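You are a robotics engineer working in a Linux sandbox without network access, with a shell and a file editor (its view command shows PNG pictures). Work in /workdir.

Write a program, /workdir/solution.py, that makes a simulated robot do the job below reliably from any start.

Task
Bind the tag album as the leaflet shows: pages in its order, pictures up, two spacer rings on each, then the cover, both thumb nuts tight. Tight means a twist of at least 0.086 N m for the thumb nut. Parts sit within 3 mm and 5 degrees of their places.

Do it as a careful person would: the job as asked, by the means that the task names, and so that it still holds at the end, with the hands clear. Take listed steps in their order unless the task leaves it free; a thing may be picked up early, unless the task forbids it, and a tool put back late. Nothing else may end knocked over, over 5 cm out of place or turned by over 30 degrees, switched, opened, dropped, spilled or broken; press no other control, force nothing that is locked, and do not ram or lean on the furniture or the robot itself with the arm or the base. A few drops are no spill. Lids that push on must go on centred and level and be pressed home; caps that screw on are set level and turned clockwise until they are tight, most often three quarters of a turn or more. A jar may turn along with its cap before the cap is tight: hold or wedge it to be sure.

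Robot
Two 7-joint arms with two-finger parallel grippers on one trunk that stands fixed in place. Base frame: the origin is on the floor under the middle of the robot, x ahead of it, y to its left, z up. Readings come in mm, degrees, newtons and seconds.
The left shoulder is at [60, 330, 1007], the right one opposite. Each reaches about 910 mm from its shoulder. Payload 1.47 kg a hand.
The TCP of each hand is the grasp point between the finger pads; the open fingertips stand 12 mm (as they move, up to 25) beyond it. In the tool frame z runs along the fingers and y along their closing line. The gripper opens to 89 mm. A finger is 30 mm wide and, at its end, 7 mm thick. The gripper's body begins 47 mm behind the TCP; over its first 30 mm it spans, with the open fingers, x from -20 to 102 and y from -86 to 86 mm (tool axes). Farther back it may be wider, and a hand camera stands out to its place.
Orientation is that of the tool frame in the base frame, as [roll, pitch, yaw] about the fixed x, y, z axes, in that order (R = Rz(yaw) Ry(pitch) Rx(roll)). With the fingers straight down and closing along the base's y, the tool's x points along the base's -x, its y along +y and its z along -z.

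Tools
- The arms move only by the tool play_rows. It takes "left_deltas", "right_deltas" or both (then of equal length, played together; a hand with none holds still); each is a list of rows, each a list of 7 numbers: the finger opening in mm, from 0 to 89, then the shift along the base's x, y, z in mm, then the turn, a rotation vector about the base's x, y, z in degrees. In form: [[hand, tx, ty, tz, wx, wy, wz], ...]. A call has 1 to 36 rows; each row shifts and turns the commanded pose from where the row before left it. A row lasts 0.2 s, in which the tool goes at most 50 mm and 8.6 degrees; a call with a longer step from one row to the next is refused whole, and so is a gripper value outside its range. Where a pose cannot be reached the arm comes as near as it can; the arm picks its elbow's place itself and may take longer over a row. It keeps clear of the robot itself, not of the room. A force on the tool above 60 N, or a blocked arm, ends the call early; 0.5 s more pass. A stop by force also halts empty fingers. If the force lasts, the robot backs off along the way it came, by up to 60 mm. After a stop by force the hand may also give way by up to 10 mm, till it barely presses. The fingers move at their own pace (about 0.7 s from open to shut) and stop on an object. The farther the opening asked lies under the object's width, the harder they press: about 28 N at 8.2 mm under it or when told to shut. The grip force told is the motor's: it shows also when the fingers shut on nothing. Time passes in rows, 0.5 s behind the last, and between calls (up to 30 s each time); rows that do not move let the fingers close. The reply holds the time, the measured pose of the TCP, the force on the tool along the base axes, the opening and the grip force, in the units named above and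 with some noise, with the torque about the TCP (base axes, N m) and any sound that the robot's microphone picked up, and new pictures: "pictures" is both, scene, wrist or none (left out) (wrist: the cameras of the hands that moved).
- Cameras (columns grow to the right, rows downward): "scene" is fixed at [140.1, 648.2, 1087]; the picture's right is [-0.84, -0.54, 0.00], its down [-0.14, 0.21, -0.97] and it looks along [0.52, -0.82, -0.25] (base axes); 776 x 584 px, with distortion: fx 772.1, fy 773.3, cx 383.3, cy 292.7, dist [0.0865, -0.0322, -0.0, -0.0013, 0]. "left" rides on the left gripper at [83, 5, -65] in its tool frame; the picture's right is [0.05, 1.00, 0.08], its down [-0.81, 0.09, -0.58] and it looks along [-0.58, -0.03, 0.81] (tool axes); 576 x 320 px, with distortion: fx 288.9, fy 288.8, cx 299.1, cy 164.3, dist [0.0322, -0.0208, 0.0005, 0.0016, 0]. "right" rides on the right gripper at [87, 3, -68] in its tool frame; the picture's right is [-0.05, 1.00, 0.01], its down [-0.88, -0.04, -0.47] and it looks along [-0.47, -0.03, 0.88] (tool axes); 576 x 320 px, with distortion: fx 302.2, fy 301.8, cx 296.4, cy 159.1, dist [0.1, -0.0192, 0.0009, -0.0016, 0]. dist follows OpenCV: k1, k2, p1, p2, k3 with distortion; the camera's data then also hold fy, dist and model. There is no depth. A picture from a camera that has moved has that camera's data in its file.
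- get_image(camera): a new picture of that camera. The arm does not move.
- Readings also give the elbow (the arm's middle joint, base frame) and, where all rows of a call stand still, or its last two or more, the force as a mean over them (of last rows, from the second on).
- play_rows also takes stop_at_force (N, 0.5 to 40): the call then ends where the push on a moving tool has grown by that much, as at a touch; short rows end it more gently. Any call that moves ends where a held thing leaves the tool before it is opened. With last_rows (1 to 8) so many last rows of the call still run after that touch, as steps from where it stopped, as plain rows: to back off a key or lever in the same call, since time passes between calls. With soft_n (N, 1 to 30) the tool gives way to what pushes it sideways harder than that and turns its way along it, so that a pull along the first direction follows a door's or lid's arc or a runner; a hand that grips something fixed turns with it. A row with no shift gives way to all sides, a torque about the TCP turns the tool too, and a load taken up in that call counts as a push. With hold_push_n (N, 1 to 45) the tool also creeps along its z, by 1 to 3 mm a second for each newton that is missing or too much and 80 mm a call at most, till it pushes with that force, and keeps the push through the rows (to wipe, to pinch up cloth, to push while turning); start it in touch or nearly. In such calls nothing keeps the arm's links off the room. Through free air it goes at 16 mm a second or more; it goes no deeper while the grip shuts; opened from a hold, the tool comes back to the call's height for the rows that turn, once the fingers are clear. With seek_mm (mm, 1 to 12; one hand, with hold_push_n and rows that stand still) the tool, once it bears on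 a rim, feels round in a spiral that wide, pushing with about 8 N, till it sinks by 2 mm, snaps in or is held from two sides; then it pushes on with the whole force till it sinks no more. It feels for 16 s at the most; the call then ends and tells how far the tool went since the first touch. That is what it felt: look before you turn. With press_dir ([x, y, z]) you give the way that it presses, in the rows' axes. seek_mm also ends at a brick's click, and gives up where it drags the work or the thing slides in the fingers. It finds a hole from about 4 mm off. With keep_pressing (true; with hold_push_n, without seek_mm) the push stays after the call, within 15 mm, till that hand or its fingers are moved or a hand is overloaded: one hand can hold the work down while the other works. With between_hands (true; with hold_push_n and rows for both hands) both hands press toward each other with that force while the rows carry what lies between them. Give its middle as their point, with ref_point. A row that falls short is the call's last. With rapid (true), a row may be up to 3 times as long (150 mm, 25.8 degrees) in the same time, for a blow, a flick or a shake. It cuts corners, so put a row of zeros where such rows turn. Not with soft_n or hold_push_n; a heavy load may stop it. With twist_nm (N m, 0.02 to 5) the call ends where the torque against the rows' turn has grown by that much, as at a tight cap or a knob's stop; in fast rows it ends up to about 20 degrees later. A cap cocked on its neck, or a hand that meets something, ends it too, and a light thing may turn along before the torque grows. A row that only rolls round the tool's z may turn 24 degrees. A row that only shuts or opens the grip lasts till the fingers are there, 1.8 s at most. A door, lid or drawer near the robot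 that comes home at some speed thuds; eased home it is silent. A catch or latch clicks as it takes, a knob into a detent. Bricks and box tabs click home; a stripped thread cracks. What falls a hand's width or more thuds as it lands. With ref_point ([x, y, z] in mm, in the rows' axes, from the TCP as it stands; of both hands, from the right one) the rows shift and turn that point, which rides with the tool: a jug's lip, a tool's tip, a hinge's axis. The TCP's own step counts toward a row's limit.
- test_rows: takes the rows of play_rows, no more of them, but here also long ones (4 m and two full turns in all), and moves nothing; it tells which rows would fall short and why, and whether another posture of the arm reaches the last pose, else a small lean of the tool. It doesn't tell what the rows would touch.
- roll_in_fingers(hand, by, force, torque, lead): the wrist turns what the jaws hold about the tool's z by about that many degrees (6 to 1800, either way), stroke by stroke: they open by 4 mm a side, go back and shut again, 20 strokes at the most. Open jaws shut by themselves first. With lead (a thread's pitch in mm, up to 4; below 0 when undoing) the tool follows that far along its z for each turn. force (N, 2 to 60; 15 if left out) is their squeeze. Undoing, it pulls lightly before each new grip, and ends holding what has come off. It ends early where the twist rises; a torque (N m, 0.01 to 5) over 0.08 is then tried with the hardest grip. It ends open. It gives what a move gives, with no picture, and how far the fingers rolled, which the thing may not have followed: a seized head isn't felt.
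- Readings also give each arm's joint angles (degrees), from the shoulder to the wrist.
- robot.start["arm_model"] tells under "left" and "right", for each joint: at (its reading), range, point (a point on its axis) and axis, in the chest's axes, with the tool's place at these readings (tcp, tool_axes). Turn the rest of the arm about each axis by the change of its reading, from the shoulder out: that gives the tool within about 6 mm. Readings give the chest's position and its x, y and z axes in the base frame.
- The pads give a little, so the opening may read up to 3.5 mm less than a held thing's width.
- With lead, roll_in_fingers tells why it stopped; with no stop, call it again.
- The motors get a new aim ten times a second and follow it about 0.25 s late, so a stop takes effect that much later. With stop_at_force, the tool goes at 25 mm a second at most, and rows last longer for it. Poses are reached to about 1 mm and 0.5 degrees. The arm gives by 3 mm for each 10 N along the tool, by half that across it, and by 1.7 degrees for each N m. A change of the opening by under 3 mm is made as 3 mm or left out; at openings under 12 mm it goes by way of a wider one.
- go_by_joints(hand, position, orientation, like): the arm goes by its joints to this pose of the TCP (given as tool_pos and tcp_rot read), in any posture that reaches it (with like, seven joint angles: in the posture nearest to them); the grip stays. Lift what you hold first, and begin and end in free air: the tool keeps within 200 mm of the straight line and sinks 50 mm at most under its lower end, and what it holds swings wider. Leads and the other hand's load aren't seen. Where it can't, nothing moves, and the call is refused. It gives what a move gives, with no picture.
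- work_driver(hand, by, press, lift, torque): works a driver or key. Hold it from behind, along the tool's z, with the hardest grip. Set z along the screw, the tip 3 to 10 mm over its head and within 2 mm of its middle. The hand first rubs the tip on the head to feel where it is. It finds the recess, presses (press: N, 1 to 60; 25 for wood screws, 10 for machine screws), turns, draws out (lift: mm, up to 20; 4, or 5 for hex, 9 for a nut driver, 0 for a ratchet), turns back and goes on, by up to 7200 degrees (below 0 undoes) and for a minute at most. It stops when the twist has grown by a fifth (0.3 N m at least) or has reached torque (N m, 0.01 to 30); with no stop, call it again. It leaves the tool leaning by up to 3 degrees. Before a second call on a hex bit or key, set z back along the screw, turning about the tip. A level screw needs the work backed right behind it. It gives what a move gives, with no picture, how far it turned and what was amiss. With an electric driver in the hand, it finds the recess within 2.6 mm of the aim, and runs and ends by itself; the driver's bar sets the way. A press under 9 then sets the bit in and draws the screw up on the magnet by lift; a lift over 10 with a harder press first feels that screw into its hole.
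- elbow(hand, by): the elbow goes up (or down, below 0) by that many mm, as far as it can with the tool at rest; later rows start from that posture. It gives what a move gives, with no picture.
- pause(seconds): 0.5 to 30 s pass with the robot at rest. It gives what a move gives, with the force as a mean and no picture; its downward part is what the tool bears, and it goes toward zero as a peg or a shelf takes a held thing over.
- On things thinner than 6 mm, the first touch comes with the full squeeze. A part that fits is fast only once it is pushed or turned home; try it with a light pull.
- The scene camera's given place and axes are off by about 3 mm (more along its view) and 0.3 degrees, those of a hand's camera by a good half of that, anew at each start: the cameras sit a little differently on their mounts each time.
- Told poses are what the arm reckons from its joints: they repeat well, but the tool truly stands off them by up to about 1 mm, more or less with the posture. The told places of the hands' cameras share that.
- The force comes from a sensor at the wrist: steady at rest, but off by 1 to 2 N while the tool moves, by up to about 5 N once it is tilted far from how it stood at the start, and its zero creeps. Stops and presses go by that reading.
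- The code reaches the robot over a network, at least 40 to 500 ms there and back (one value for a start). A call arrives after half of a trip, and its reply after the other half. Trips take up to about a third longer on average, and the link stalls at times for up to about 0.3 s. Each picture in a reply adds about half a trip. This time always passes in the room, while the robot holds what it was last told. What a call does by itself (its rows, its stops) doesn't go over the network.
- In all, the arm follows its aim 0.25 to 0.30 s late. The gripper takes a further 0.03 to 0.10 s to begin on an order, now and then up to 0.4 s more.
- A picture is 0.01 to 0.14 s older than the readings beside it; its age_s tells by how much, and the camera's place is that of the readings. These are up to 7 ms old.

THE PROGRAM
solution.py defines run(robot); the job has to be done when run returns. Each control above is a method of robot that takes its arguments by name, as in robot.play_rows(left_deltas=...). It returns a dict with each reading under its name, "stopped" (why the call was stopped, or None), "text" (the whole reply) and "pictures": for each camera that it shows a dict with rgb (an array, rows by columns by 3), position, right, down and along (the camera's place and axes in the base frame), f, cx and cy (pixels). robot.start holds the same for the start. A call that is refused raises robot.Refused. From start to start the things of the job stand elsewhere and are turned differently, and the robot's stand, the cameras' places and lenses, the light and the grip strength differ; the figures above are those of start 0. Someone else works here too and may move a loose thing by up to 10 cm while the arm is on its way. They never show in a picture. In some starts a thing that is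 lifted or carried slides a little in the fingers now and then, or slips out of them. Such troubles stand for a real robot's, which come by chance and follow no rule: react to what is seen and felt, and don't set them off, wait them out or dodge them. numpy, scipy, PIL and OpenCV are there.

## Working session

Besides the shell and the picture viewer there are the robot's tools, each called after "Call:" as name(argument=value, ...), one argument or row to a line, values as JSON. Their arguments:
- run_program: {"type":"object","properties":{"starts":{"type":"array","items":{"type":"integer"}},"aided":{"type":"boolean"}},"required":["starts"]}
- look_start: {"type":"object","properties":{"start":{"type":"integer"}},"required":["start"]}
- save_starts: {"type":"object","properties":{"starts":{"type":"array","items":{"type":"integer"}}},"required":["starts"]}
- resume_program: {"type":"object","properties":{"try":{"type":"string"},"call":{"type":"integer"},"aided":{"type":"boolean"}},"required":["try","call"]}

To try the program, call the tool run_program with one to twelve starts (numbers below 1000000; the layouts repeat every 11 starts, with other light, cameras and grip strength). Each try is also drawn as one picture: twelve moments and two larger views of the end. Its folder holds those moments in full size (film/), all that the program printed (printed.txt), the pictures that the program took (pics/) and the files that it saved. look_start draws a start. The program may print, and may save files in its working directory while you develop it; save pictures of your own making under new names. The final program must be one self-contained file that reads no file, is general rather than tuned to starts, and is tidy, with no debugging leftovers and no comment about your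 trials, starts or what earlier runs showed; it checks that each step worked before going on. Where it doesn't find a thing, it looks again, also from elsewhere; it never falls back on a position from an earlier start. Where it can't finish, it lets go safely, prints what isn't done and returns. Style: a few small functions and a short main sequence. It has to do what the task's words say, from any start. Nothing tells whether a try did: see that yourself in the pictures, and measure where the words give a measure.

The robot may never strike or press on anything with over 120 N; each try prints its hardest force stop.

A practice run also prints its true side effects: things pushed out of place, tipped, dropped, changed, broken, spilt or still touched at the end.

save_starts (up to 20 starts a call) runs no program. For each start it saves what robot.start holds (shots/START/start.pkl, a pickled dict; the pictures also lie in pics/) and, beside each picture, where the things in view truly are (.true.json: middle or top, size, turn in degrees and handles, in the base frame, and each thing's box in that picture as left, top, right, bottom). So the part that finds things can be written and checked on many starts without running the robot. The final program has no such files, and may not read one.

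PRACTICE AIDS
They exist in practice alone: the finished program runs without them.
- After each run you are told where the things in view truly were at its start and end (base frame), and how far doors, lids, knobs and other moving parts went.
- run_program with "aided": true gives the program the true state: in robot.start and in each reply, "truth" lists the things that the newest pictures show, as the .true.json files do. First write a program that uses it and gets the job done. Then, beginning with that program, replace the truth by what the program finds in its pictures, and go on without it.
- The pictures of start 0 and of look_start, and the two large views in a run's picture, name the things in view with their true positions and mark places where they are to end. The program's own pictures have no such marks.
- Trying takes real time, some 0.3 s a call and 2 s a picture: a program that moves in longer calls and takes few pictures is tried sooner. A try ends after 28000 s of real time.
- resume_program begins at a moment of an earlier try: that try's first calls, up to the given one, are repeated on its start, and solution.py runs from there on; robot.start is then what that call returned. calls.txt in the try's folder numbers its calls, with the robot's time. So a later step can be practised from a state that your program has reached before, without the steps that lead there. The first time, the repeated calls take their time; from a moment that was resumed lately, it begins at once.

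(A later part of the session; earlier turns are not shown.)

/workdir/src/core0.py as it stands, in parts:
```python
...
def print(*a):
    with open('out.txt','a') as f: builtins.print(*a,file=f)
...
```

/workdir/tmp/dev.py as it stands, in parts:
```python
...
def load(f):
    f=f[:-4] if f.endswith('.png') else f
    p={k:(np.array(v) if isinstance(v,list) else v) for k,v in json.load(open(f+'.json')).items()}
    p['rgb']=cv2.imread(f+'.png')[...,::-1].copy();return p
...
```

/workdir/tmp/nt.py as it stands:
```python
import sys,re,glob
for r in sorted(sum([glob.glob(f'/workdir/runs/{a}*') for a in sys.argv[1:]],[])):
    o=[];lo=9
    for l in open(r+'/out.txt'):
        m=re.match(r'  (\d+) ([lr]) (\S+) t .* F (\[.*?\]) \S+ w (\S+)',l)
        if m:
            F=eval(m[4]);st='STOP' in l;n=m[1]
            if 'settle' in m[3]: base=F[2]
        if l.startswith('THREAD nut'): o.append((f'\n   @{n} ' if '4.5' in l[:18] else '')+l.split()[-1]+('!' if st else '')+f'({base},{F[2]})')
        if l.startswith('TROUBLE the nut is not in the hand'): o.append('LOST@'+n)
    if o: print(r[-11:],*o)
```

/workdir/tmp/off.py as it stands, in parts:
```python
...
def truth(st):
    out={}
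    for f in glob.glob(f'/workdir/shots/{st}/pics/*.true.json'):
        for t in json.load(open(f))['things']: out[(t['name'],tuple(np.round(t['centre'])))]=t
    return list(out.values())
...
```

```bash
cd /workdir; cat src/d_act.py src/z_dev.py; cat tmp/ed.py
```

```text
# ---------------------------------------------------------------- handling

def examine(arm, part, T, grip=None, read=refit):
    """Corrects the pose of a part from close by, with the tool turned as in the pose."""
    body, margin = part.looks[0][0], (6, 6, 0)
    read(arm.study(carry(part.pose, box(body.min(0) - margin, body.max(0) + margin)), T, grip), part)


def see_held(arm, views):
    """Finds how a card sits in the fingers, and blanks out the held part in the views."""
    part = arm.held
    if not part.round:
        part.pose = views[-1].tool @ arm.hold
        refit(views[-1:], part)
        arm.hold = inv(views[-1].tool) @ part.pose
    for view in views:
        view.hide(carry(view.tool @ arm.hold, part.body * 1.03))


def reach(bench, arm, part, T, grip):
    """Looks at a part from close by and lowers the fingers beside it, to the pose as corrected by that look."""
    bench.park(but=arm)
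    relative = inv(part.pose) @ T
    examine(arm, part, T, grip)
    above = raised(part.pose @ relative, 15)
    arm.settle(above, above[:3, 3])
    short = arm.feel(-15 * UP)
    if short > 2.5:
        bench.bumps.append(carry(arm.tool, hand_points(arm.grip)[[0, 13, 126, 139]]))
        raise Trouble(f"something is in the way beside the {part.name}")
    if short:
        arm.move(raised(arm.aim, 1))


def grasp(bench, arm, part, pick):
    reach(bench, arm, part, pick, part.width + 9)
    arm.move(grip=part.width - 10, rest=2)
    arm.held, arm.hold, arm.taken_at = part, inv(arm.tool) @ part.pose, arm.aim
    arm.hold[1, 3] = 0


def take(bench, arm, part, pick):
    grasp(bench, arm, part, pick)
    arm.move(raised(arm.aim, 15), step=5)


def release(arm):
    arm.held = None
    arm.move(grip=arm.width + 9, rest=2)
    arm.rise()


def set_down(arm, put):
    above = raised(put, 12)
    arm.move(*arm.route(above))
    if arm.feel(-16 * UP):
        arm.move(raised(arm.aim, 0.5))
    arm.held.pose = arm.tool @ arm.hold
    release(arm)


def probe(bench, arm, onto, offset):
    """Lowers the held part over the posts, shifted by the offset; returns how far it stays above the pose."""
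    part, hold = arm.held, arm.hold
    hole = np.zeros(3) if part.round else bench.hinge
    above = bench.album @ pose(offset + UP * (ENTRY + 5)) @ onto
    arm.settle(above @ inv(hold), carry(above, hole))
    way, step = {"ring": (8, 1.2), "nut": (6, 0.6)}.get(part.name, (6, 1.2))
    arm.feel(-(ENTRY + way) * bench.album[:3, 2], step)
    if not part.round:
        see_held(arm, [arm.look()])
    short = (carry(inv(bench.album) @ arm.tool @ arm.hold, hole) - carry(onto, hole))[2]
    dbg('THREAD', part.name, offset, round(short, 1))
    return short


def thread(bench, arm, onto):
    """Brings the held part onto the posts, to that pose in the album's frame, feeling round for them if need be."""
    name, near, far = arm.held.name, circles((1.1, 0)), circles((2.1, 0))
    landmarks = np.r_[carry(bench.top[0].pose, box((-25, -23, PAGE), (66, 23, PAGE))), np.repeat(bench.tips, 15, 0)]
    for offsets in (near[::6], np.r_[near[3::6], far[::3]]):
        views = arm.study(landmarks, bench.album @ onto @ inv(arm.hold))
        see_held(arm, views)
        bench.find_posts(views)
        if name == "nut":
            deep_enough = probe(bench, arm, onto, (4.5, 0, 0)) - 1.7
        else:
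            deep_enough = -1.2 if name == "ring" else 1.8
        if any(probe(bench, arm, onto, offset) < deep_enough for offset in (0, *offsets)):
            return
    raise Trouble(f"the {name} does not go onto its post")


def lower_home(bench, arm, place):
    """Takes the held part down the posts as far as the fingers have room, and lets it go."""
    part = arm.held
    part.pose = arm.tool @ arm.hold
    room = bench.relief(part)(arm.tool, np.r_[hand_points(part.width), hand_points(part.width + 9)])
    way = min(room, carry(inv(bench.album @ place), part.corners)[:, 2].min()) - 2
    dbg('lower', room, way, (inv(bench.album @ place) @ part.pose)[:3, 3])
    if way > 1:
        arm.feel(-way * bench.album[:3, 2])
    release(arm)


def hold_album(bench, arm):
    """Presses a hand on the cover's far part, leaning away from the posts, so that the album cannot turn."""
    spot, away = carry(bench.top[0].pose, np.array([-35, 0, COVER]) * bench.size), azimuth(-bench.album[:3, 0])
    leans = [pose(turn=30 * toward(away + 90 + arm.side * by)) @ attitude(away - 25 * arm.side) for by in (20, 40, 60)]
    arm.move(grip=0)
    arm.press(min((touching(spot, T, 0) for T in leans), key=arm.strain))


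def touching(spot, T, opening):
    """The pose of the tool, turned as given, in which its fingertips rest on the spot."""
    points = carry(T, hand_points(opening))
    return pose(spot - points[points[:, 2] < points[:, 2].min() + 0.1].mean(0)) @ T


def start_nut(bench, arm, place):
    """Gives the nut that the hand has set on its post a first turn, and lets it go."""
    pitch, headings = plan_stroke(bench, place, 10)
    arm.move(*(pose(arm.aim[:3, 3]) @ attitude(heading, pitch) for heading in headings[1:]), twist_nm=0.1)
    release(arm)


def tighten(bench, nut, place):
    """Turns the nut on its post clockwise, stroke by stroke, till it is tight; the other hand holds the album."""
    arm, (pitch, headings) = bench.turner, plan_stroke(bench, place, 20)
    grasp(bench, arm, nut, pose(nut.at, UP * headings[0]) @ round_grasp(nut, pitch, 10))
    at = np.r_[arm.aim[:2, 3], (bench.album @ place)[2, 3] + round_grasp(nut, pitch, 10.5 * nut.size)[2, 3]]
    shut, wide = nut.width - 10, nut.width + 7

    def turned(heading):
        return pose(at) @ attitude(heading, pitch)

    def resists(twist):
        """Takes a new grip and makes a stroke; tells whether the nut has stopped it with that twist (N m)."""
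        done = np.argmin([norm(turned(heading) - arm.aim) for heading in headings])
        if done:
            back = [arm.aim, *map(turned, headings[:done:4][::-1]), turned(headings[0])]
            arm.play([(wide, T) for T in back] + [(shut, back[-1])], rapid=True)
        return arm.play([(shut, turned(heading)) for heading in headings[2::2]], rapid=True, twist_nm=twist)

    hold_album(bench, next(other for other in bench.arms if other is not arm))
    strokes = range(int(9 * 360 / np.ptp(headings)))
    if not any(resists(0.1) and (resists(0.16) or resists(0.1)) for _ in strokes):
        raise Trouble("the nut does not get tight")
    release(arm)
    for other in bench.arms:
        other.rise()
    bench.park(but=arm)


def draw_nearer(bench, card, by=30):
    """Draws a card along its rails toward the robot, after any card that lies in its way."""
    arm = bench.nearest(card.at)
    heading = arm.outward(card.at)
    for other in bench.loose_cards:
        ahead, aside, _ = carry(inv(pose(card.at, UP * heading)), other.at)
        if -card.width - by - 25 < ahead < 0 and abs(aside) < 100 and other is not card:
            draw_nearer(bench, other, by)
    far = card.pose[:3, 1] * np.sign(card.pose[:3, 1] @ toward(heading))
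    behind = card.at + far * (card.width / 2 + 9) + UP * 1.5
    hooks = [touching(behind, attitude(azimuth(far), pitch), 45) for pitch in range(0, 56, 5)]
    reach(bench, arm, card, min(hooks, key=lambda T: arm.strain(raised(T, 20))), 45)
    pull = -by * toward(rail_heading(card, bench.loose_cards, heading))
    dbg('DRAG', card.name[:2], pull[:2].round(), round(180 - tilt(arm.aim)))
    arm.move(pose(pull - 4 * far) @ arm.aim, step=3)
    arm.rise()
    card.pose = pose(pull) @ card.pose
    examine(arm, card, arm.aim)


def ready_card(bench, card, place):
    """Sees to it that a card lies where a hand can take it to the posts, and returns the plan for that."""
    for _ in range(7):
        with suppress(OutOfReach):
            return plan_binding(bench, card, place)
        try:
            arm, pick, put = plan_relay(bench, card, place)
        except OutOfReach:
            draw_nearer(bench, card)
        else:
            dbg('NUTMOVE relay')
            take(bench, arm, card, pick)
            set_down(arm, put)
            examine(arm, card, put)
    raise Trouble(f"the {card.name} stays out of reach")


def ready_nut(bench, nut, place):
    """Sees to it that a nut stands on its hole on the table, within reach, and returns the plan to take it."""
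    bench.wanted = nut.at
    for _ in range(7):
        arm = bench.nearest(nut.at)
        bench.park(but=arm)
        T = pose(nut.at) @ attitude(arm.outward(nut.at), np.interp(arm.distance(nut.at), (600, 850), (10, 35)))
        examine(arm, nut, T, grip=60, read=read_nut)
        upright = tilt(nut.pose) < 45
        if upright and nut.at[2] < bench.table + 12:
            with suppress(OutOfReach):
                return plan_binding(bench, nut, place)
        try:
            arm, pick, put = plan_nut_move(bench, nut, tip=not upright)
        except OutOfReach:
            arm, pick, put = plan_nut_move(bench, nut, tip=False)
        dbg('NUTMOVE', round(tilt(nut.pose)))
        take(bench, arm, nut, pick)
        set_down(arm, put)
    raise Trouble("a nut does not stay upright")


def let_go(bench):
    """Puts down what the hands hold, unless it is on the posts, and takes them away."""
    for arm in bench.arms:
        if arm.clear_level and arm.aim is not arm.home:
            with suppress(Trouble):
                arm.rise() if arm.held and not bench.threaded else release(arm)
    bench.park()
    for arm in bench.arms:
        if arm.held:
            set_down(arm, plan_return(bench, arm))
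            arm.go_home()


# ---------------------------------------------------------------- the job

TRIES_A_STEP = 6


def steps(size):
    """The parts in the leaflet's order, each with its place in the album."""
    for number, card in enumerate(LEAFLET + ["front cover"]):
        level = COVER + number * PAGE
        yield card, pose(UP * level * size)
        name, above = ("ring", SHEET) if card in LEAFLET else ("nut", COVER + NUT / 2)
        for hole in HOLES:
            yield name, pose((hole + UP * (level + above)) * size)


def choose(bench, name, place):
    """A loose part of that name, made ready to be taken, and the plan for it."""
    parts = [part for part in bench.loose_cards + bench.rings + bench.nuts if part.name == name]
    if not parts:
        raise Trouble(f"no {name} is in sight")
    part, bench.wanted = parts[0], parts[0].at
    return part, {"ring": plan_binding, "nut": ready_nut}.get(name, ready_card)(bench, part, place)


def fetch(bench, name, place):
    """Takes a loose part of that name and threads it on the posts."""
    bench.threaded = None
    part, (arm, pick, put) = choose(bench, name, place)
    onto = inv(bench.album) @ put @ inv(pick) @ part.pose
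    take(bench, arm, part, pick)
    thread(bench, arm, onto)
    bench.threaded = arm, put
    bench.rings, bench.nuts = ([other for other in parts if other is not part] for parts in (bench.rings, bench.nuts))
    (start_nut if name == "nut" else lower_home)(bench, arm, place)


def on_posts(bench, name, place):
    """The part that was last threaded, as close views show it; None if it is not on the posts."""
    part = Part(name, bench.album @ place, bench.size)
    with suppress(NotThere):
        if bench.threaded:
            arm, put = bench.threaded
            examine(arm, part, put)
            return part if apart(part.at, carry(bench.album, place[:3, 3])) < 5 else None


def bind(bench, name, place):
    """Adds a part to the album, going on from where a trouble has left it, and checks how it sits."""
    part = on_posts(bench, name, place)
    if not part:
        fetch(bench, name, place)
        part = on_posts(bench, name, place)
    if part and name == "nut":
        tighten(bench, part, place)
        part = on_posts(bench, name, place)
    if not part:
        raise Trouble(f"the {name} is not on the posts")
    off = inv(bench.album @ place) @ part.pose
    dbg('BOUND', name, off[:3, 3], turn_of(off))
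    if norm(off[:3, 3] * (1, 1, 0.7)) > 3 or norm(turn_of(off)) > 3:
        raise Trouble(f"the {name} does not sit in its place")
    if not part.round:
        bench.cards[name], bench.skew = part, turn_of(off)[2]
    bench.bound.append((name, place))
    bench.threaded = None


def work(bench):
    """Looks over the table, gets the nuts out of the way and binds the parts that are still loose."""
    let_go(bench)
    bench.survey()
    todo = list(steps(bench.size))[len(bench.bound) - 1:]
    if len(bench.bound) == 1:
        for nut in bench.nuts[:2]:
            with suppress(OutOfReach, NotThere):
                ready_nut(bench, nut, todo[-1][1])
    for name, place in todo:
        bind(bench, name, place)


def run(robot):
    bench, names, setbacks = Bench(robot), [name for name, _ in steps(1)], []
    while len(bench.bound) <= len(names) and setbacks.count(len(bench.bound)) < TRIES_A_STEP:
        try:
            work(bench)
        except (Trouble, robot.Refused) as trouble:
            print(f"Trouble: {trouble}")
            dbg('TROUBLE', trouble, '\n', traceback.format_exc()[-900:])
            setbacks.append(len(bench.bound))
            bench.duds.append(bench.wanted)
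    with suppress(Trouble, robot.Refused):
        let_go(bench)
    left = names[len(bench.bound) - 1:]
    print("Not done: " + ", ".join(left) if left else "The album is bound.")


# ================================================================ DEV HARNESS
import pickle, builtins, time, traceback, sys
np.set_printoptions(precision=2,suppress=True,linewidth=220)
FITS=[];LOG=[];VIEWS=[];NPIC={'left':0,'right':0}
def dbg(*a):
    with open('out.txt','a') as f: builtins.print(*a,file=f)
def _stack():
    f=sys._getframe(2);n=[]
    while f and f.f_code.co_name!='run':
        if f.f_code.co_name[0] not in '<_' and f.f_code.co_name not in('move','call'): n.append(f.f_code.co_name)
        f=f.f_back
    return '/'.join(n[::-1][-4:])
class Spy:
    def __init__(s,r): s.r=r;s.start=r.start;s.Refused=r.Refused
    def __getattr__(s,n):
        def call(**k):
            t0=time.time();r=getattr(s.r,n)(**k);t0=time.time()-t0
            h=k.get('hand') or ('left' if 'left_deltas' in k else 'right')
            for c,p in r.get('pictures',{}).items():
                if c in NPIC: NPIC[c]+=1;p['index']=NPIC[c]
            LOG.append(1)
            if h+'_tool_pos' in r:
                ex=[f'{a}: {v}' for a,v in r.items() if not a.startswith(('left_','right_','chest','pictures','stopped')) and 'allow' not in a and a not in('t','text','truth')]
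                dbg(' ',len(LOG),h[0],_stack(),'t',r['t'],'rt',round(t0,1),'p',r[h+'_tool_pos'],'F',r[h+'_wrist_force'],r[h+'_wrist_torque'][2],'w',r[h+'_width'],r[h+'_grip_force'],'J',[round(j) for j in r[h+'_joint angles']],('STOP '+r['stopped'][11:70]) if r['stopped'] else '',*['!!'+e for e in ex])
            if r.get('truth'): s.truth=r['truth']
            return r
        return call
_vi=View.__init__
def _view_init(s,arm,picture):
    _vi(s,arm,picture);s.id=len(VIEWS)
    VIEWS.append(dict(arm=arm,tool=arm.tool,width=arm.width,call=len(LOG),tag=_stack(),truth=arm.reply.get('truth'),picture={k:v for k,v in picture.items() if k!='rgb'}))
View.__init__=_view_init
QUICK=True
_play=Arm.play;STROKES=[]
def _play2(s,path,**k):
    h=lean_and_heading(s.aim)[1];r=_play(s,path,**k)
    if 'twist_nm' in k and 'rapid' in k:
        STROKES.append(f"{k['twist_nm']}@{wrap(h-lean_and_heading(s.aim)[1]):.0f}" if r else '' if k['twist_nm']<.12 else 'slip')
        return r or QUICK and len(STROKES)>1
    return r
Arm.play=_play2
_tighten=tighten
def tighten(*a):
    try: _tighten(*a)
    finally: dbg('TIGHT',*[f'{i}:{s}' for i,s in enumerate(STROKES) if s],len(STROKES));STROKES.clear()
_steps=steps
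def steps(size):
    for n,p in _steps(size): yield n,raised(p,5*(QUICK and n=='nut'))
_run=run
def run(robot):
    t=time.time()
    try: _run(Spy(robot))
    except Exception: dbg(traceback.format_exc());builtins.print('CRASH',traceback.format_exc()[-300:])
    dbg('real',time.time()-t,'cpu',time.process_time())
    pickle.dump(FITS,open('fits.pkl','wb'))
    pickle.dump([dict(v,arm=v['arm'].name,mount_error=v['arm'].mount_error) for v in VIEWS],open('views.pkl','wb'))
def sub(p,*pairs):
    p='/workdir/src/'+p+'.py';s=open(p).read()
    for a,b in zip(pairs[::2],pairs[1::2]):
        if isinstance(a,tuple):
            i=s.index(a[0]);j=s.index(a[1],i) if a[1] else len(s);s=s[:i]+b+s[j:]
        else:
            assert a in s,a
            s=s.replace(a,b)
    open(p,'w').write(s)
```

```bash
cd /workdir; ls; ls runs 2>/dev/null | tail -12; cat tmp/vw.py; cat tmp/off.py; cat tmp/lg.py; cat tmp/sum.py; cat tmp/ln.sh
```

```text
__pycache__
build.sh
pics
runs
shots
solution.py
src
start0
tmp
020_start3
020_start4
020_start7
020_start8
021_start1
021_start10
021_start2
021_start3
021_start5
021_start7
021_start8
021_start9
"""vw.py run id,id,... [cols scale]: whole views with all fits made on them"""
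import sys;sys.path.insert(0,'tmp')
from off import *
import warnings;warnings.simplefilter('ignore')
boot(globals());ims=[];L=[]
for spec in sys.argv[3:]:
    run,ids=spec.split(':');arms,V=load_run(globals(),run,True);F=pickle.load(open(f'runs/{run}/fits.pkl','rb'))
    for i in map(int,ids.split(',')):
        v=V[i];im=np.clip(v.picture['rgb']*(230/np.percentile(v.picture['rgb'],98)),0,255).astype('u1');lab=f'{run[-7:]} {i}'
        for n,s,T,m,js in F:
            if i in js:
                lab+=f' {n[:2]}{m:.2f}'
                for b,_ in Part(n,T,s).looks:
                    for p in v.pixels(carry(T,outline(v,T,b)[0])).round().astype(int):
                        if 0<=p[0]<576 and 0<=p[1]<320: im[p[1],p[0]]=(0,255,0)
        ims.append(im);L.append(lab)
show(ims,int(sys.argv[1]),labels=L,scale=float(sys.argv[2]))
"""offline loader: exec the source parts, rebuild the Views of a run"""
import glob,pickle,json,os,sys,time
import numpy as np, cv2
np.set_printoptions(precision=2,suppress=True,linewidth=220)
def boot(g,parts=('a_core','a2_arm','b_see','c_plan','d_act')):
    g.setdefault('dbg',print);g['FITS']=[]
    for p in parts:
        f=f'/workdir/src/{p}.py'
        if os.path.exists(f): exec(compile(open(f).read(),f,'exec'),g)
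def load_run(g,run,mount=False):
    run=run if run.startswith('/') else f'/workdir/runs/{run}'
    D=pickle.load(open(f'{run}/views.pkl','rb'))
    class FA(g['Arm']):
        tool=None;width=None
        def __init__(s,n): s.name=n;s.side=1 if n=='left' else -1;s.mount_error=np.eye(4);s.shoulder=np.array([60,330*s.side,1007.])
    arms={n:FA(n) for n in('left','right')}
    files={n:sorted(glob.glob(f'{run}/pics/*_{n}.png'),key=lambda f:int(os.path.basename(f).split('_')[0])) for n in arms}
    V=[]
    for i,d in enumerate(D):
        a=arms[d['arm']];a.tool=d['tool'];a.width=d['width']
        p=dict(d['picture']);f=files[a.name][p.get('index',0)];p['rgb']=cv2.imread(f)[...,::-1].copy()
        if mount: a.mount_error=d['mount_error']
        v=g['View'](a,p);v.tag=d['tag'];v.id=i;v.truth=d['truth'];v.call=d['call'];v.file=f;v.width=d['width'];V.append(v)
        a.mount=np.linalg.inv(a.tool)@v.told
    return arms,V
def truth(st):
    out={}
    for f in glob.glob(f'/workdir/shots/{st}/pics/*.true.json'):
        for t in json.load(open(f))['things']: out[(t['name'],tuple(np.round(t['centre'])))]=t
    return list(out.values())
def show(ims,cols=3,out='/workdir/tmp/m.png',labels=None,scale=1):
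    L=[]
    for k,im in enumerate(ims):
        im=np.nan_to_num(np.asarray(im,'f4'))
        if im.ndim==2: im=np.dstack([im]*3)
        im=np.clip(im,0,255).astype('u1')[...,::-1].copy()
        if scale!=1: im=cv2.resize(im,None,fx=scale,fy=scale,interpolation=cv2.INTER_CUBIC if scale>1 else cv2.INTER_AREA)
        if labels is not None: cv2.putText(im,str(labels[k]),(2,11),0,.4,(0,255,0))
        L.append(im)
    h=max(i.shape[0] for i in L)+2;w=max(i.shape[1] for i in L)+2
    L=[np.pad(i,((0,h-i.shape[0]),(0,w-i.shape[1]),(0,0))) for i in L]
    while len(L)%cols: L.append(L[0]*0)
    cv2.imwrite(out,np.vstack([np.hstack(L[i:i+cols]) for i in range(0,len(L),cols)]))
def load_st(g,st):
    run=f'010_start{st}' if st<11 else f'012_start{st}'
    arms,V=load_run(g,run);CAL=pickle.load(open('/workdir/tmp/cal.pkl','rb'))
    for a in arms.values(): a.mount_error=CAL[run,a.name]
    T=truth(st%11);s=np.mean([t['size'][0]/(155 if 'page' in t['name'] else 159) for t in T if t['name']!='spacer ring'])
    return arms,V,T,s
def overlay(g,v,look,T,s,half=60,zoom=3,at=None,gain=1):
    c=v.pixels(T[:3,3] if at is None else at);im=cv2.getRectSubPix(v.picture['rgb'],(2*half+1,2*half+1),tuple(map(float,np.round(c))))
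    im=cv2.resize(np.clip(im*(gain or 235/max(np.percentile(im,99),1)*1.),0,255).astype('u1'),None,fx=zoom,fy=zoom,interpolation=cv2.INTER_CUBIC)
    for b,_ in look:
        for p in v.pixels(g['carry'](T,g['outline'](v,T,b*s)[0])):
            q=np.round((p-np.round(c)+half+.5)*zoom-.5).astype(int)
            if 0<=q[0]<im.shape[1] and 0<=q[1]<im.shape[0]: im[q[1],q[0]]=(0,255,0)
    return im
def bench_of(g,st):
    arms,V,T,s=load_st(g,st)
    b=g['Bench'].__new__(g['Bench']);A=g['Arm'];g['Arm']=lambda r,n:arms[n];b.__init__(None);g['Arm']=A
    for a in b.arms: a.held=None;a.grip=60
    b.take_stock([v for v in V if 'survey' in v.tag]);return b,V,T
import sys,re,glob
r,a,b=sys.argv[1],int(sys.argv[2]),int(sys.argv[3]);n=0
for l in open(f'/workdir/runs/{r}/out.txt'):
    m=re.match(r'  (\d+) ([lr]) (\S+) t (\S+) rt \S+ p (\[.*?\]) F (\[.*?\]) \S+ w (\S+) (\S+) J (\[.*?\]) (.*)',l)
    if m:
        n=int(m[1])
        if a<=n<=b: print(n,m[2],'/'.join(m[3].split('/')[-3:-1]),m[5].replace(',',''),*( ['F'+m[6].replace(',','')] if max(map(abs,eval(m[6])))>1.5 else []),'w'+m[7],m[9].replace(',','') if 'J' in sys.argv else '',m[10][:8] if m[10].startswith('STOP') and '!!' not in m[10] else m[10][:200])
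    elif a<=n<=b and not l.startswith((' ','Trace','solution.','Trouble')) and ('S' in sys.argv or not l.startswith(('study','settle'))) and l.strip(): print('   ',re.sub(r'\s+',' ',l)[:170])
import sys,re,glob
for r in sorted(sum([glob.glob(f'/workdir/runs/{a}*') for a in sys.argv[1:]],[])):
    o=[];n=0;last=''
    for l in open(r+'/out.txt'):
        w=l.split()
        if l.startswith('THREAD'): n+=1
        elif l.startswith('BOUND'):
            v=[float(x) for x in re.findall(r'-?\d+\.\d*(?:e-?\+?\d+)?',l)]
            o.append(f"{w[1][:2]}{n}"+(f"({v[0]:.1f},{v[1]:.1f},{v[2]:.1f},{v[5]:.1f}°)" if w[1] not in('ring','nut') else f'(z{v[2]:.1f})' if abs(v[2])>1.5 or w[1]=='nut' else ''));n=0
        elif l.startswith(('TROUBLE','TIGHT','real','DRAG','NUTMOVE','SQUARE')): o.append('['+l.strip()[:52]+']')
    print(r.split('/')[-1],'L',int(r.split('start')[-1])%11,*o)
for r in /workdir/runs/$1*; do echo -n "${r##*/}: "; awk -v pat="${2:-^TROUBLE}" '/^  [0-9]+ [lr] /{n=$1} $0~pat{printf "%s ", n}' $r/out.txt; echo; done
```

```bash
cd /workdir; sh tmp/ln.sh 021
```

```text
021_start1: 474 575 638 736 771 804 832 860 888 
021_start10: 256 563 596 624 652 680 708 
021_start2: 319 
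021_start3: 598 701 765 
021_start5: 118 156 194 235 273 313 
021_start7: 481 577 612 647 682 717 752 
021_start8: 
021_start9: 414 
```

```bash
cd /workdir; python tmp/lg.py 021_start5 100 120; echo; python tmp/lg.py 021_start2 308 320; python - <<'E'
import pickle
for r,c in (('021_start5',(108,118)),('021_start2',(310,319))):
    D=pickle.load(open(f'runs/{r}/views.pkl','rb'))
    print(r,[(i,d['call']) for i,d in enumerate(D) if c[0]<=d['call']<=c[1]])
E
```

```text
100 r study/look [661.8 -111.8 861.7] w16.3  
101 r study/look [706.4 -16.1 861.2] w16.3  
    refit blue page 1.0 [-0.04 0.1 -0.37] [0.5 0.33 0.08] [58, 59] [734.24 -88.61 762.52] 
    posts 0.6478482551381067 [0.01 0.24 0.01] [732.36 -22.52 811.87] 91.96671613446837 [0.7 0.14] 
102 r probe/settle [714.6 -23.1 846.7] w16.3  
103 r probe/settle [714.8 -22.9 842.4] w16.3  
104 r probe/feel [714.7 -22.7 827.5] w16.3  
    THREAD ring 0 -3.4 
    lower 35.16246783210295 33.16246783210295 [ 0.42 -0.24 38.47] 
105 r lower_home/feel [714.6 -23.3 795.8] w16.3  
106 r lower_home/release [714.5 -23.3 795.7] w25.3  
107 r release/rise [714.5 -23.3 811.6] w25.3  
108 r release/rise [714.9 -23.2 862.2] w25.3  
109 r study/look [689.8 -74.6 862.2] w25.3  
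110 r study/look [642.2 24.8 862.0] w25.3  
    refit ring 0.87 [0.89 0.22 0.69] [-0. -0. -0.] [61, 62] [713.94 -23.06 764.9 ] 
    BOUND ring [ 0.19 -0.88 0.7 ] [-0. -0. -0.] 
    plan orange page [818. 201. 754.] left 94.3 [70. 21.3 3. 3.2] G [26. -2. 19.] [25. 7.] -177 post [-27. 87. 104.] [-3. 81. 67.] gap 1.6 37.1 tilt 8 
    plan orange page [818. 201. 754.] left 57.6 [52.7 1.8 3.1 1.3] G [-36. -2. 19.] [20. -7.] -3 post [-20. 85. 100.] [21. 62. 22.] gap -10.9 3.2 tilt 1 
111 r park/go_home [520.4 -481.6 1007.8] w25.3  
112 r reach/park [520.1 -479.8 1007.2] w25.3  
113 l study/look [581.1 252.2 855.4] w44.8  
114 l study/look [592.2 155.5 855.6] w44.8  
    refit red page 1.0 [-0.78 -0.2 -0.95] [ 0.09 -0.1 0.02] [64, 65] [620.87 184.3 752.92] 
115 l reach/settle [658.6 188.7 796.8] w44.8  
116 l reach/settle [658.7 188.8 792.9] w44.8  
117 l reach/settle [657.5 188.8 793.1] w44.8  
118 l reach/feel [657.6 188.7 784.4] w44.8  STOP row
    TROUBLE something is in the way beside the red page 
    <run_path>.Trouble: something is in the way beside the red page 
119 l let_go/release [657.6 188.7 784.3] w54.0  
120 l release/rise [657.8 188.9 799.8] w54.0  

308 l draw_nearer/rise [857.2 397.8 786.8] F[1.2 -1.7 -1.6] w45.5  
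309 l draw_nearer/rise [857.1 397.5 841.1] F[0.9 -1.5 -2.2] w45.5  
310 l study/look [840.4 272.1 841.5] F[0.5 -1.8 -1.4] w45.5  
311 l study/look [720.9 265.4 841.2] F[0.9 -1.6 -1.9] w45.5  
    refit yellow page 0.99 [4.86 0.22 0.73] [-0.19 -0.32 -0.35] [140, 141] [843.7 383.13 746.61] 
    plan yellow page [844. 383. 747.] left 84.1 [39.7 43.8 0.6 3.2] G [-29. 0. 20.] [15. -0.] 0 post [-15. 82. 64.] [-16. 93. 116.] gap -5.1 20.0 tilt 8 
    plan yellow page [844. 383. 747.] left 4.1 [0.1 1.4 2.6 1.3] G [-55. 0. 20.] [35. -0.] 0 post [24. 64. 84.] [95. 45. 78.] gap 2.2 10.4 tilt 0 
    NUTMOVE relay 
312 l study/look [711.8 413.8 842.6] w59.6  
313 l study/look [809.0 427.5 841.9] w59.6  
    refit yellow page 1.0 [-0.4 -0.29 -1.36] [0.26 0.07 0.1 ] [143, 144] [843.3 382.84 745.25] 
314 l reach/settle [808.6 425.5 783.4] w59.6  
315 l reach/settle [808.7 425.9 779.2] w59.6  
316 l reach/settle [809.4 427.0 780.7] w59.6  
317 l reach/settle [810.2 426.8 779.3] w59.6  
318 l reach/settle [809.5 426.3 780.2] w59.6  
319 l reach/feel [809.8 426.8 771.4] w59.6  STOP row
    TROUBLE something is in the way beside the yellow page 
    <run_path>.Trouble: something is in the way beside the yellow page 
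320 l let_go/release [809.8 426.8 771.4] w68.4  
021_start5 [(60, 108), (61, 109), (62, 110), (63, 112), (64, 113), (65, 114)]
021_start2 [(140, 310), (141, 311), (142, 311), (143, 312), (144, 313)]
```

```bash
cd /workdir; python tmp/vw.py 2 1.3 021_start5:64,65 021_start2:143,144 && echo ok; grep -n "^  118 " runs/021_start5/out.txt; grep -n "^  319 " runs/021_start2/out.txt; sed -n '118,120p' runs/021_start5/calls.txt | cut -c1-700
```

```text
ok
192:  118 l draw_nearer/reach/feel/play t 271.7 rt 2.4 p [657.6, 188.7, 784.4] F [0.0, -0.1, -0.2] 0.01 w 44.8 0.0 J [8, 40, 6, 91, -6, 49, 23] STOP row 9 (left hand): the force on the tool changed by as much
540:  319 l grasp/reach/feel/play t 692.4 rt 1.7 p [809.8, 426.8, 771.4] F [-0.3, -1.2, 1.1] 0.07 w 59.6 0.4 J [-40, 79, 55, 56, -25, 49, -65] STOP row 10 (left hand): the force on the tool changed by as muc
118 271.7 s play_rows
119 273.1 s play_rows
120 274.8 s play_rows
```

View /workdir/tmp/m.png

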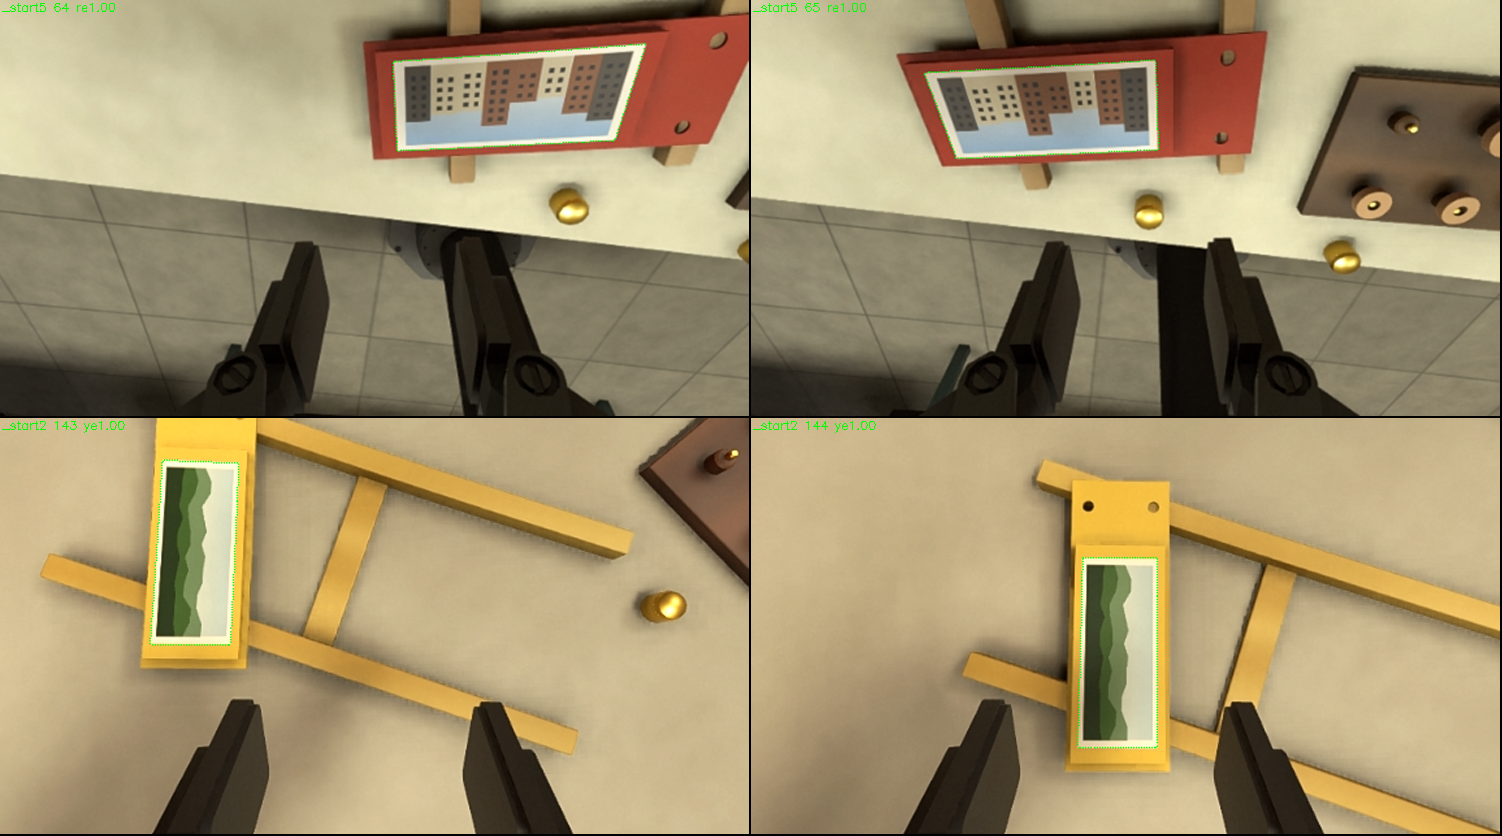

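```bash
cd /workdir; python tmp/vw.py 2 1.3 021_start7:261,262,288,289 && echo ok; python tmp/lg.py 021_start7 466 483; python tmp/lg.py 021_start7 572 578
```

```text
ok
466 r release/rise [719.7 53.0 853.2] w65.3  
467 r study/look [715.3 9.3 853.2] w65.5  
468 r study/look [629.3 10.4 853.2] w65.5  
    refit front cover 0.94 [ 0.5 0.03 -0.04] [ 0.72 -0. 0.18] [208, 209] [721.45 83.48 793.24] 
    BOUND front cover [ 0.05 -0.5 -0.04] [ 0.72 -0. 0.18] 
469 r park/go_home [519.1 -478.9 1006.8] w65.5  
470 r ready_nut/park [519.9 -479.2 1006.8] w65.5  
471 l study/look [641.7 310.1 855.6] w59.5  
472 l study/look [628.1 205.9 855.5] w59.5  
    read_nut [648.1 250.38 747.23] [0. 0. 1.] -0.23701329763323326 
    refit nut 0.99 [ 0.04 -0. 0.13] [0. 0. 0.] [211, 212] [648.13 250.38 747.36] 
    plan nut [648. 250. 747.] left 0.1 [0. 0. 0.1 0. ] G [ 0. 0. 23.] [10. 0.] 15 post [168. 43. 28.] [38. 74. 62.] gap 2.5 4.3 tilt 0 
473 l study/look [622.0 194.2 852.1] w25.7  
474 l study/look [641.4 306.1 852.1] w25.7  
    refit nut 0.99 [-0.03 0.04 -0.25] [0. 0. 0.] [214, 215] [648.11 250.42 747.12] 
475 l reach/settle [648.1 250.2 788.8] w25.7  
476 l reach/settle [647.9 250.2 784.4] w25.7  
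477 l reach/feel [648.1 250.2 769.2] w25.7  
478 l take/grasp [648.1 250.2 769.1] w16.8  
479 l fetch/take [647.9 250.1 784.3] w16.8  
480 l study/look [658.3 137.9 857.3] w16.8  
481 l study/look [708.1 82.9 856.8] w7.7  STOP row
    TROUBLE the nut is not in the hand 
    <run_path>.Trouble: the nut is not in the hand 
482 l let_go/release [708.4 82.7 856.5] w16.3  
483 l release/rise [708.3 82.5 872.1] w16.3  
572 r park/go_home [519.9 -480.7 1006.4] w0.0  
573 r tighten/park [520.0 -480.4 1006.1] w0.0  
    TIGHT 2:slip 3 
574 l study/look [687.4 152.1 854.7] w25.7  
575 l study/look [722.3 88.9 855.5] w25.7  
    refit nut 0.77 [ 0.25 -0.05 0.37] [-0. 0. 0.] [258, 259] [740.76 145.4 809.76] 
    BOUND nut [-0.04 -0.25 0.37] [-0. 0. 0.] 
576 l study/look [658.1 51.8 856.2] w59.5  
577 l study/look [673.3 148.0 856.1] w59.5  
    read_nut [684.82 89.4 762.26] [0. 0. 1.] -0.25390075080827923 
    refit nut 0.5 [-0.03 0.03 -0.21] [0. 0. 0.] [261, 262] [684.79 89.43 762.05] 
    TROUBLE the nut is not where it should be 
    <run_path>.NotThere: the nut is not where it should be 
578 l let_go/release [673.2 148.0 856.1] w68.9  
```

View /workdir/tmp/m.png

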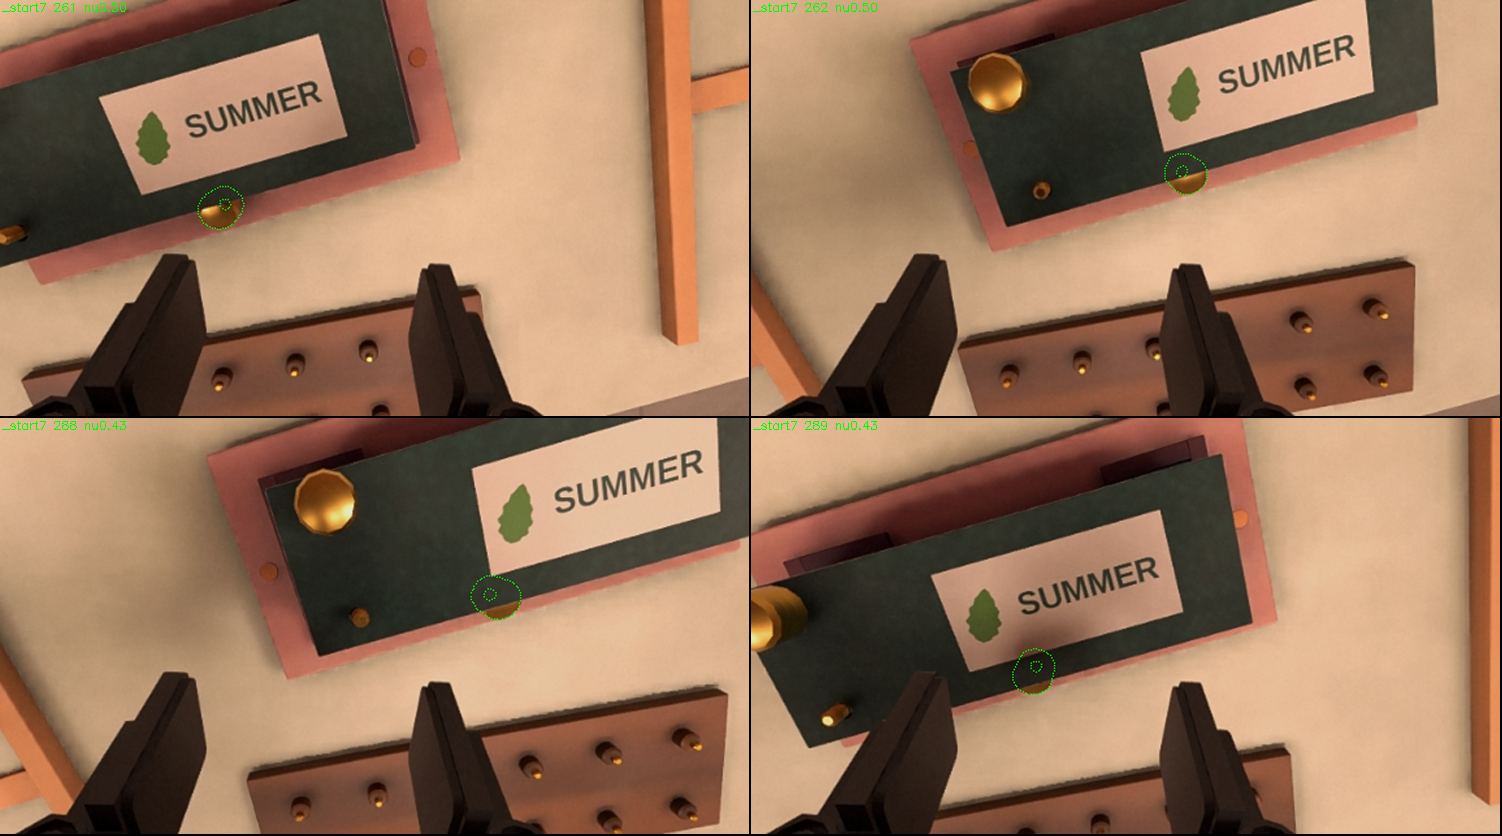

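```bash
cd /workdir; python tmp/nt.py 021 | cut -c1-260; python tmp/nt.py 020 | cut -c1-260; python - <<'E'
import sys;sys.path.insert(0,'tmp')
from off import *
from collections import Counter
for st in (0,3,7): print(Counter(t['name'] for t in truth(st)))
E
grep -h "TROUBLE.*not in the hand" runs/*/out.txt | sort | uniq -c; grep -l "TROUBLE.*not in the hand" runs/*/out.txt | tr '\n' ' '; ls runs | tr '\n' ' '
```

```text
/021_start1 
   @436 1.6!(-0.4,0.4) 0.7!(-0.4,0.9) 0.8!(-1.7,0.6) 1.1!(-1.4,0.3) 1.1!(-1.2,0.4) 1.5!(-1.5,0.1) 1.3!(-0.7,0.5) 1.4!(-0.8,0.5) 
   @531 3.5!(-0.9,-0.1) 3.5!(-0.7,0.2) 3.7!(-0.7,0.3) 3.5!(-0.8,0.1) 3.5!(-1.0,0.3) 3.6!(-0.8,0.6) 3.2!(-0.9,0.6) 3.4!(-0.9,0.0) 
   @565 2.8!(-0.9,0.1) -0.0(-0.9,1.8) 
   @723 3.5!(-0.9,0.3) 8.1!(-0.9,-0.9) -1.0(-0.9,-0.7)
021_start10 
   @479 3.1!(-0.8,0.4) 1.3!(-0.3,-0.1) 
   @534 2.9!(-0.7,0.0) 1.6!(-0.5,-0.4) 3.2!(-0.7,-2.8) 5.3!(-1.1,0.1) 4.7!(-0.9,-1.0) 4.1!(-0.7,-0.2) 5.1!(-1.1,-0.2) LOST@563
/021_start2 
   @551 3.7!(-0.7,0.2) 3.5!(-0.6,0.0) 1.0!(-0.9,0.0) 
   @615 4.6!(-0.5,0.1) 2.0!(-0.5,-0.2)
/021_start3 
   @541 3.1!(-0.2,1.0) 0.8(0.2,3.1) LOST@598 
   @687 1.4!(0.0,0.8) -0.2(0.5,2.0) -0.3(-2.3,-0.3)
/021_start7 LOST@481 
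   @534 4.0!(-0.5,0.4) 2.2!(-0.5,0.1)
/021_start8 
   @484 2.5!(-1.1,-0.5) 2.1!(-1.0,-0.6) 0.1!(-0.9,-1.7) 
   @545 3.1!(-1.3,-0.5) 0.9!(-1.2,-1.2)
/021_start9 
   @491 3.1!(0.1,1.2) 0.1!(0.0,1.0) 
   @549 3.3!(-0.1,1.2) 0.0!(0.0,1.0)
/020_start0 LOST@463 
   @508 4.2!(0.2,1.3) 0.7!(0.4,1.2) 
   @568 3.8!(0.1,1.0) -0.0!(0.0,0.7)
/020_start2 
   @547 3.5!(-0.7,0.2) 1.0(-0.7,2.1)
/020_start3 LOST@623 
   @687 3.1!(0.3,1.0) 0.9(0.4,2.8)
/020_start4 
   @515 3.8!(0.1,1.3) 1.3!(0.2,1.3) 
   @571 3.6!(0.3,1.4) 1.1!(0.3,1.4)
/020_start7 
   @497 7.8!(-0.4,0.4) 6.1!(-0.4,0.4) 
   @568 4.7!(-0.6,0.1) 3.4!(-0.4,0.1) 3.1!(-0.5,0.6) 8.9!(-0.8,0.1) 9.0!(-1.7,0.5) 9.5!(-1.6,0.2) LOST@590
/020_start8 LOST@69
Counter({'spacer ring': 10, 'blue page': 1, 'orange page': 1, 'purple page': 1, 'yellow page': 1, 'red page': 1, 'front cover': 1})
Counter({'spacer ring': 10, 'blue page': 1, 'orange page': 1, 'purple page': 1, 'yellow page': 1, 'red page': 1, 'front cover': 1})
Counter({'spacer ring': 10, 'blue page': 1, 'orange page': 1, 'purple page': 1, 'yellow page': 1, 'red page': 1, 'front cover': 1})
      1 TROUBLE the front cover is not in the hand 
      5 TROUBLE the nut is not in the hand 
      1 TROUBLE the nut is not in the hand  offset in (0, *offsets)):
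      1 TROUBLE the nut is not in the hand ace)
      1 TROUBLE the nut is not in the hand d not (name == "ring" and arm.reply["stopped"]):
      1 TROUBLE the yellow page is not in the hand ))
runs/018_start10/out.txt runs/018_start3/out.txt runs/020_start0/out.txt runs/020_start3/out.txt runs/020_start7/out.txt runs/020_start8/out.txt runs/021_start10/out.txt runs/021_start3/out.txt runs/021_start7/out.txt runs/021_start9/out.txt 002_start0 003_start0 003_start3 004_start0 005_start0 006_start0 007_start0 008_start0 009_start0 010_start0 010_start1 010_start10 010_start2 010_start3 010_start4 010_start5 010_start6 010_start7 010_start8 010_start9 011_start3 012_start11 012_start12 012_start13 012_start14 012_start15 012_start16 012_start17 012_start18 012_start19 012_start20 012_start21 013_start1 013_start6 014_start1 014_start2 014_start5 014_start6 015_start6 016_start6 017_start6 018_start10 018_start2 018_start3 018_start5 020_start0 020_start2 020_start3 020_start4 020_start7 020_start8 021_start1 021_start10 021_start2 021_start3 021_start5 021_start7 021_start8 021_start9 
```

```bash
cd /workdir; ls runs/021_start7; cat runs/021_start7/printed.txt | cut -c1-400 | tail -12; grep "^  481 " runs/021_start7/out.txt; python tmp/lg.py 021_start3 592 599;  python tmp/lg.py 021_start9 408 415; python tmp/lg.py 020_start3 618 624
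```

```text
calls.txt
film
film.png
fits.pkl
out.txt
pics
printed.txt
solution.py
views.pkl
Trouble: the nut is not in the hand
Trouble: the nut is not where it should be
Trouble: the nut is not where it should be
Trouble: the nut is not where it should be
Trouble: the nut is not where it should be
Trouble: the nut is not where it should be
Trouble: the nut is not where it should be
Not done: nut
  481 l thread/study/look/play t 966.5 rt 3.0 p [708.1, 82.9, 856.8] F [-1.1, 0.0, -0.6] 0.01 w 7.7 0.0 J [25, 49, -2, 64, -9, 63, 69] STOP row 5 (left hand): the held thing left the tool; the comman
592 l reach/settle [590.8 -51.2 791.4] w26.3  
593 l reach/settle [590.5 -51.2 787.6] w26.3  
594 l reach/settle [590.4 -50.8 788.7] w26.3  
595 l reach/feel [590.4 -50.3 773.2] w26.3  
596 l take/grasp [590.3 -50.2 773.2] w18.1  
597 l fetch/take [590.1 -50.2 788.1] w18.1  
598 l study/look [660.9 35.0 869.5] w7.0  STOP row 9 (left hand): the held thing left the tool; the comman !!heard: thud
    TROUBLE the nut is not in the hand 
    <run_path>.Trouble: the nut is not in the hand 
599 l let_go/release [660.9 35.0 869.5] w15.9  
408 r study/look [722.5 -505.8 858.7] w62.6  
    refit front cover 1.0 [ 0.25 -0.17 -0.84] [ 0.14 -0.44 0.09] [187, 188] [ 725.28 -496.26 759.06] 
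409 r reach/settle [728.9 -487.7 800.5] w62.6  
410 r reach/settle [728.8 -487.5 795.9] w62.6  
411 r reach/settle [728.7 -488.5 796.3] w62.6  
412 r reach/feel [728.3 -488.0 781.0] w62.6  
413 r take/grasp [728.0 -488.1 780.8] w54.2  
414 r fetch/take [728.4 -488.1 796.4] w44.8  STOP row
    TROUBLE the front cover is not in the hand 
    <run_path>.Trouble: the front cover is not in the hand 
415 r let_go/release [728.4 -488.1 796.3] w53.5  
618 l let_go/rise [807.9 184.3 862.3] w18.1  
619 l let_go/rise [808.0 184.4 862.1] w18.1  
    plan nut [811. 184. 751.] left 14.1 [14.1 0. 0. 0. ] G [ -2. 0. 111.] [10. 0.] -15 post [-3. 87. 4.] [243. 44. 92.] gap 91.1 3.0 tilt 0 
620 l let_go/set_down [788.6 195.7 862.3] w18.1   !!left hand out of reach, approached as far as the arm can: row 3 (row 3: joint 4 at its end (1 is at the shoulder); short by 18.0 mm and 5.0 degrees)
621 l work/survey [520.6 480.0 1006.9] w18.1  
622 r work/survey [520.9 -479.8 1007.2] w69.2  
623 l survey/look [519.7 461.8 965.2] w88.8   !!heard: thud
    TROUBLE the nut is not in the hand 
    <run_path>.Trouble: the nut is not in the hand 
624 l let_go/release [519.8 462.0 965.3] w88.8  
```

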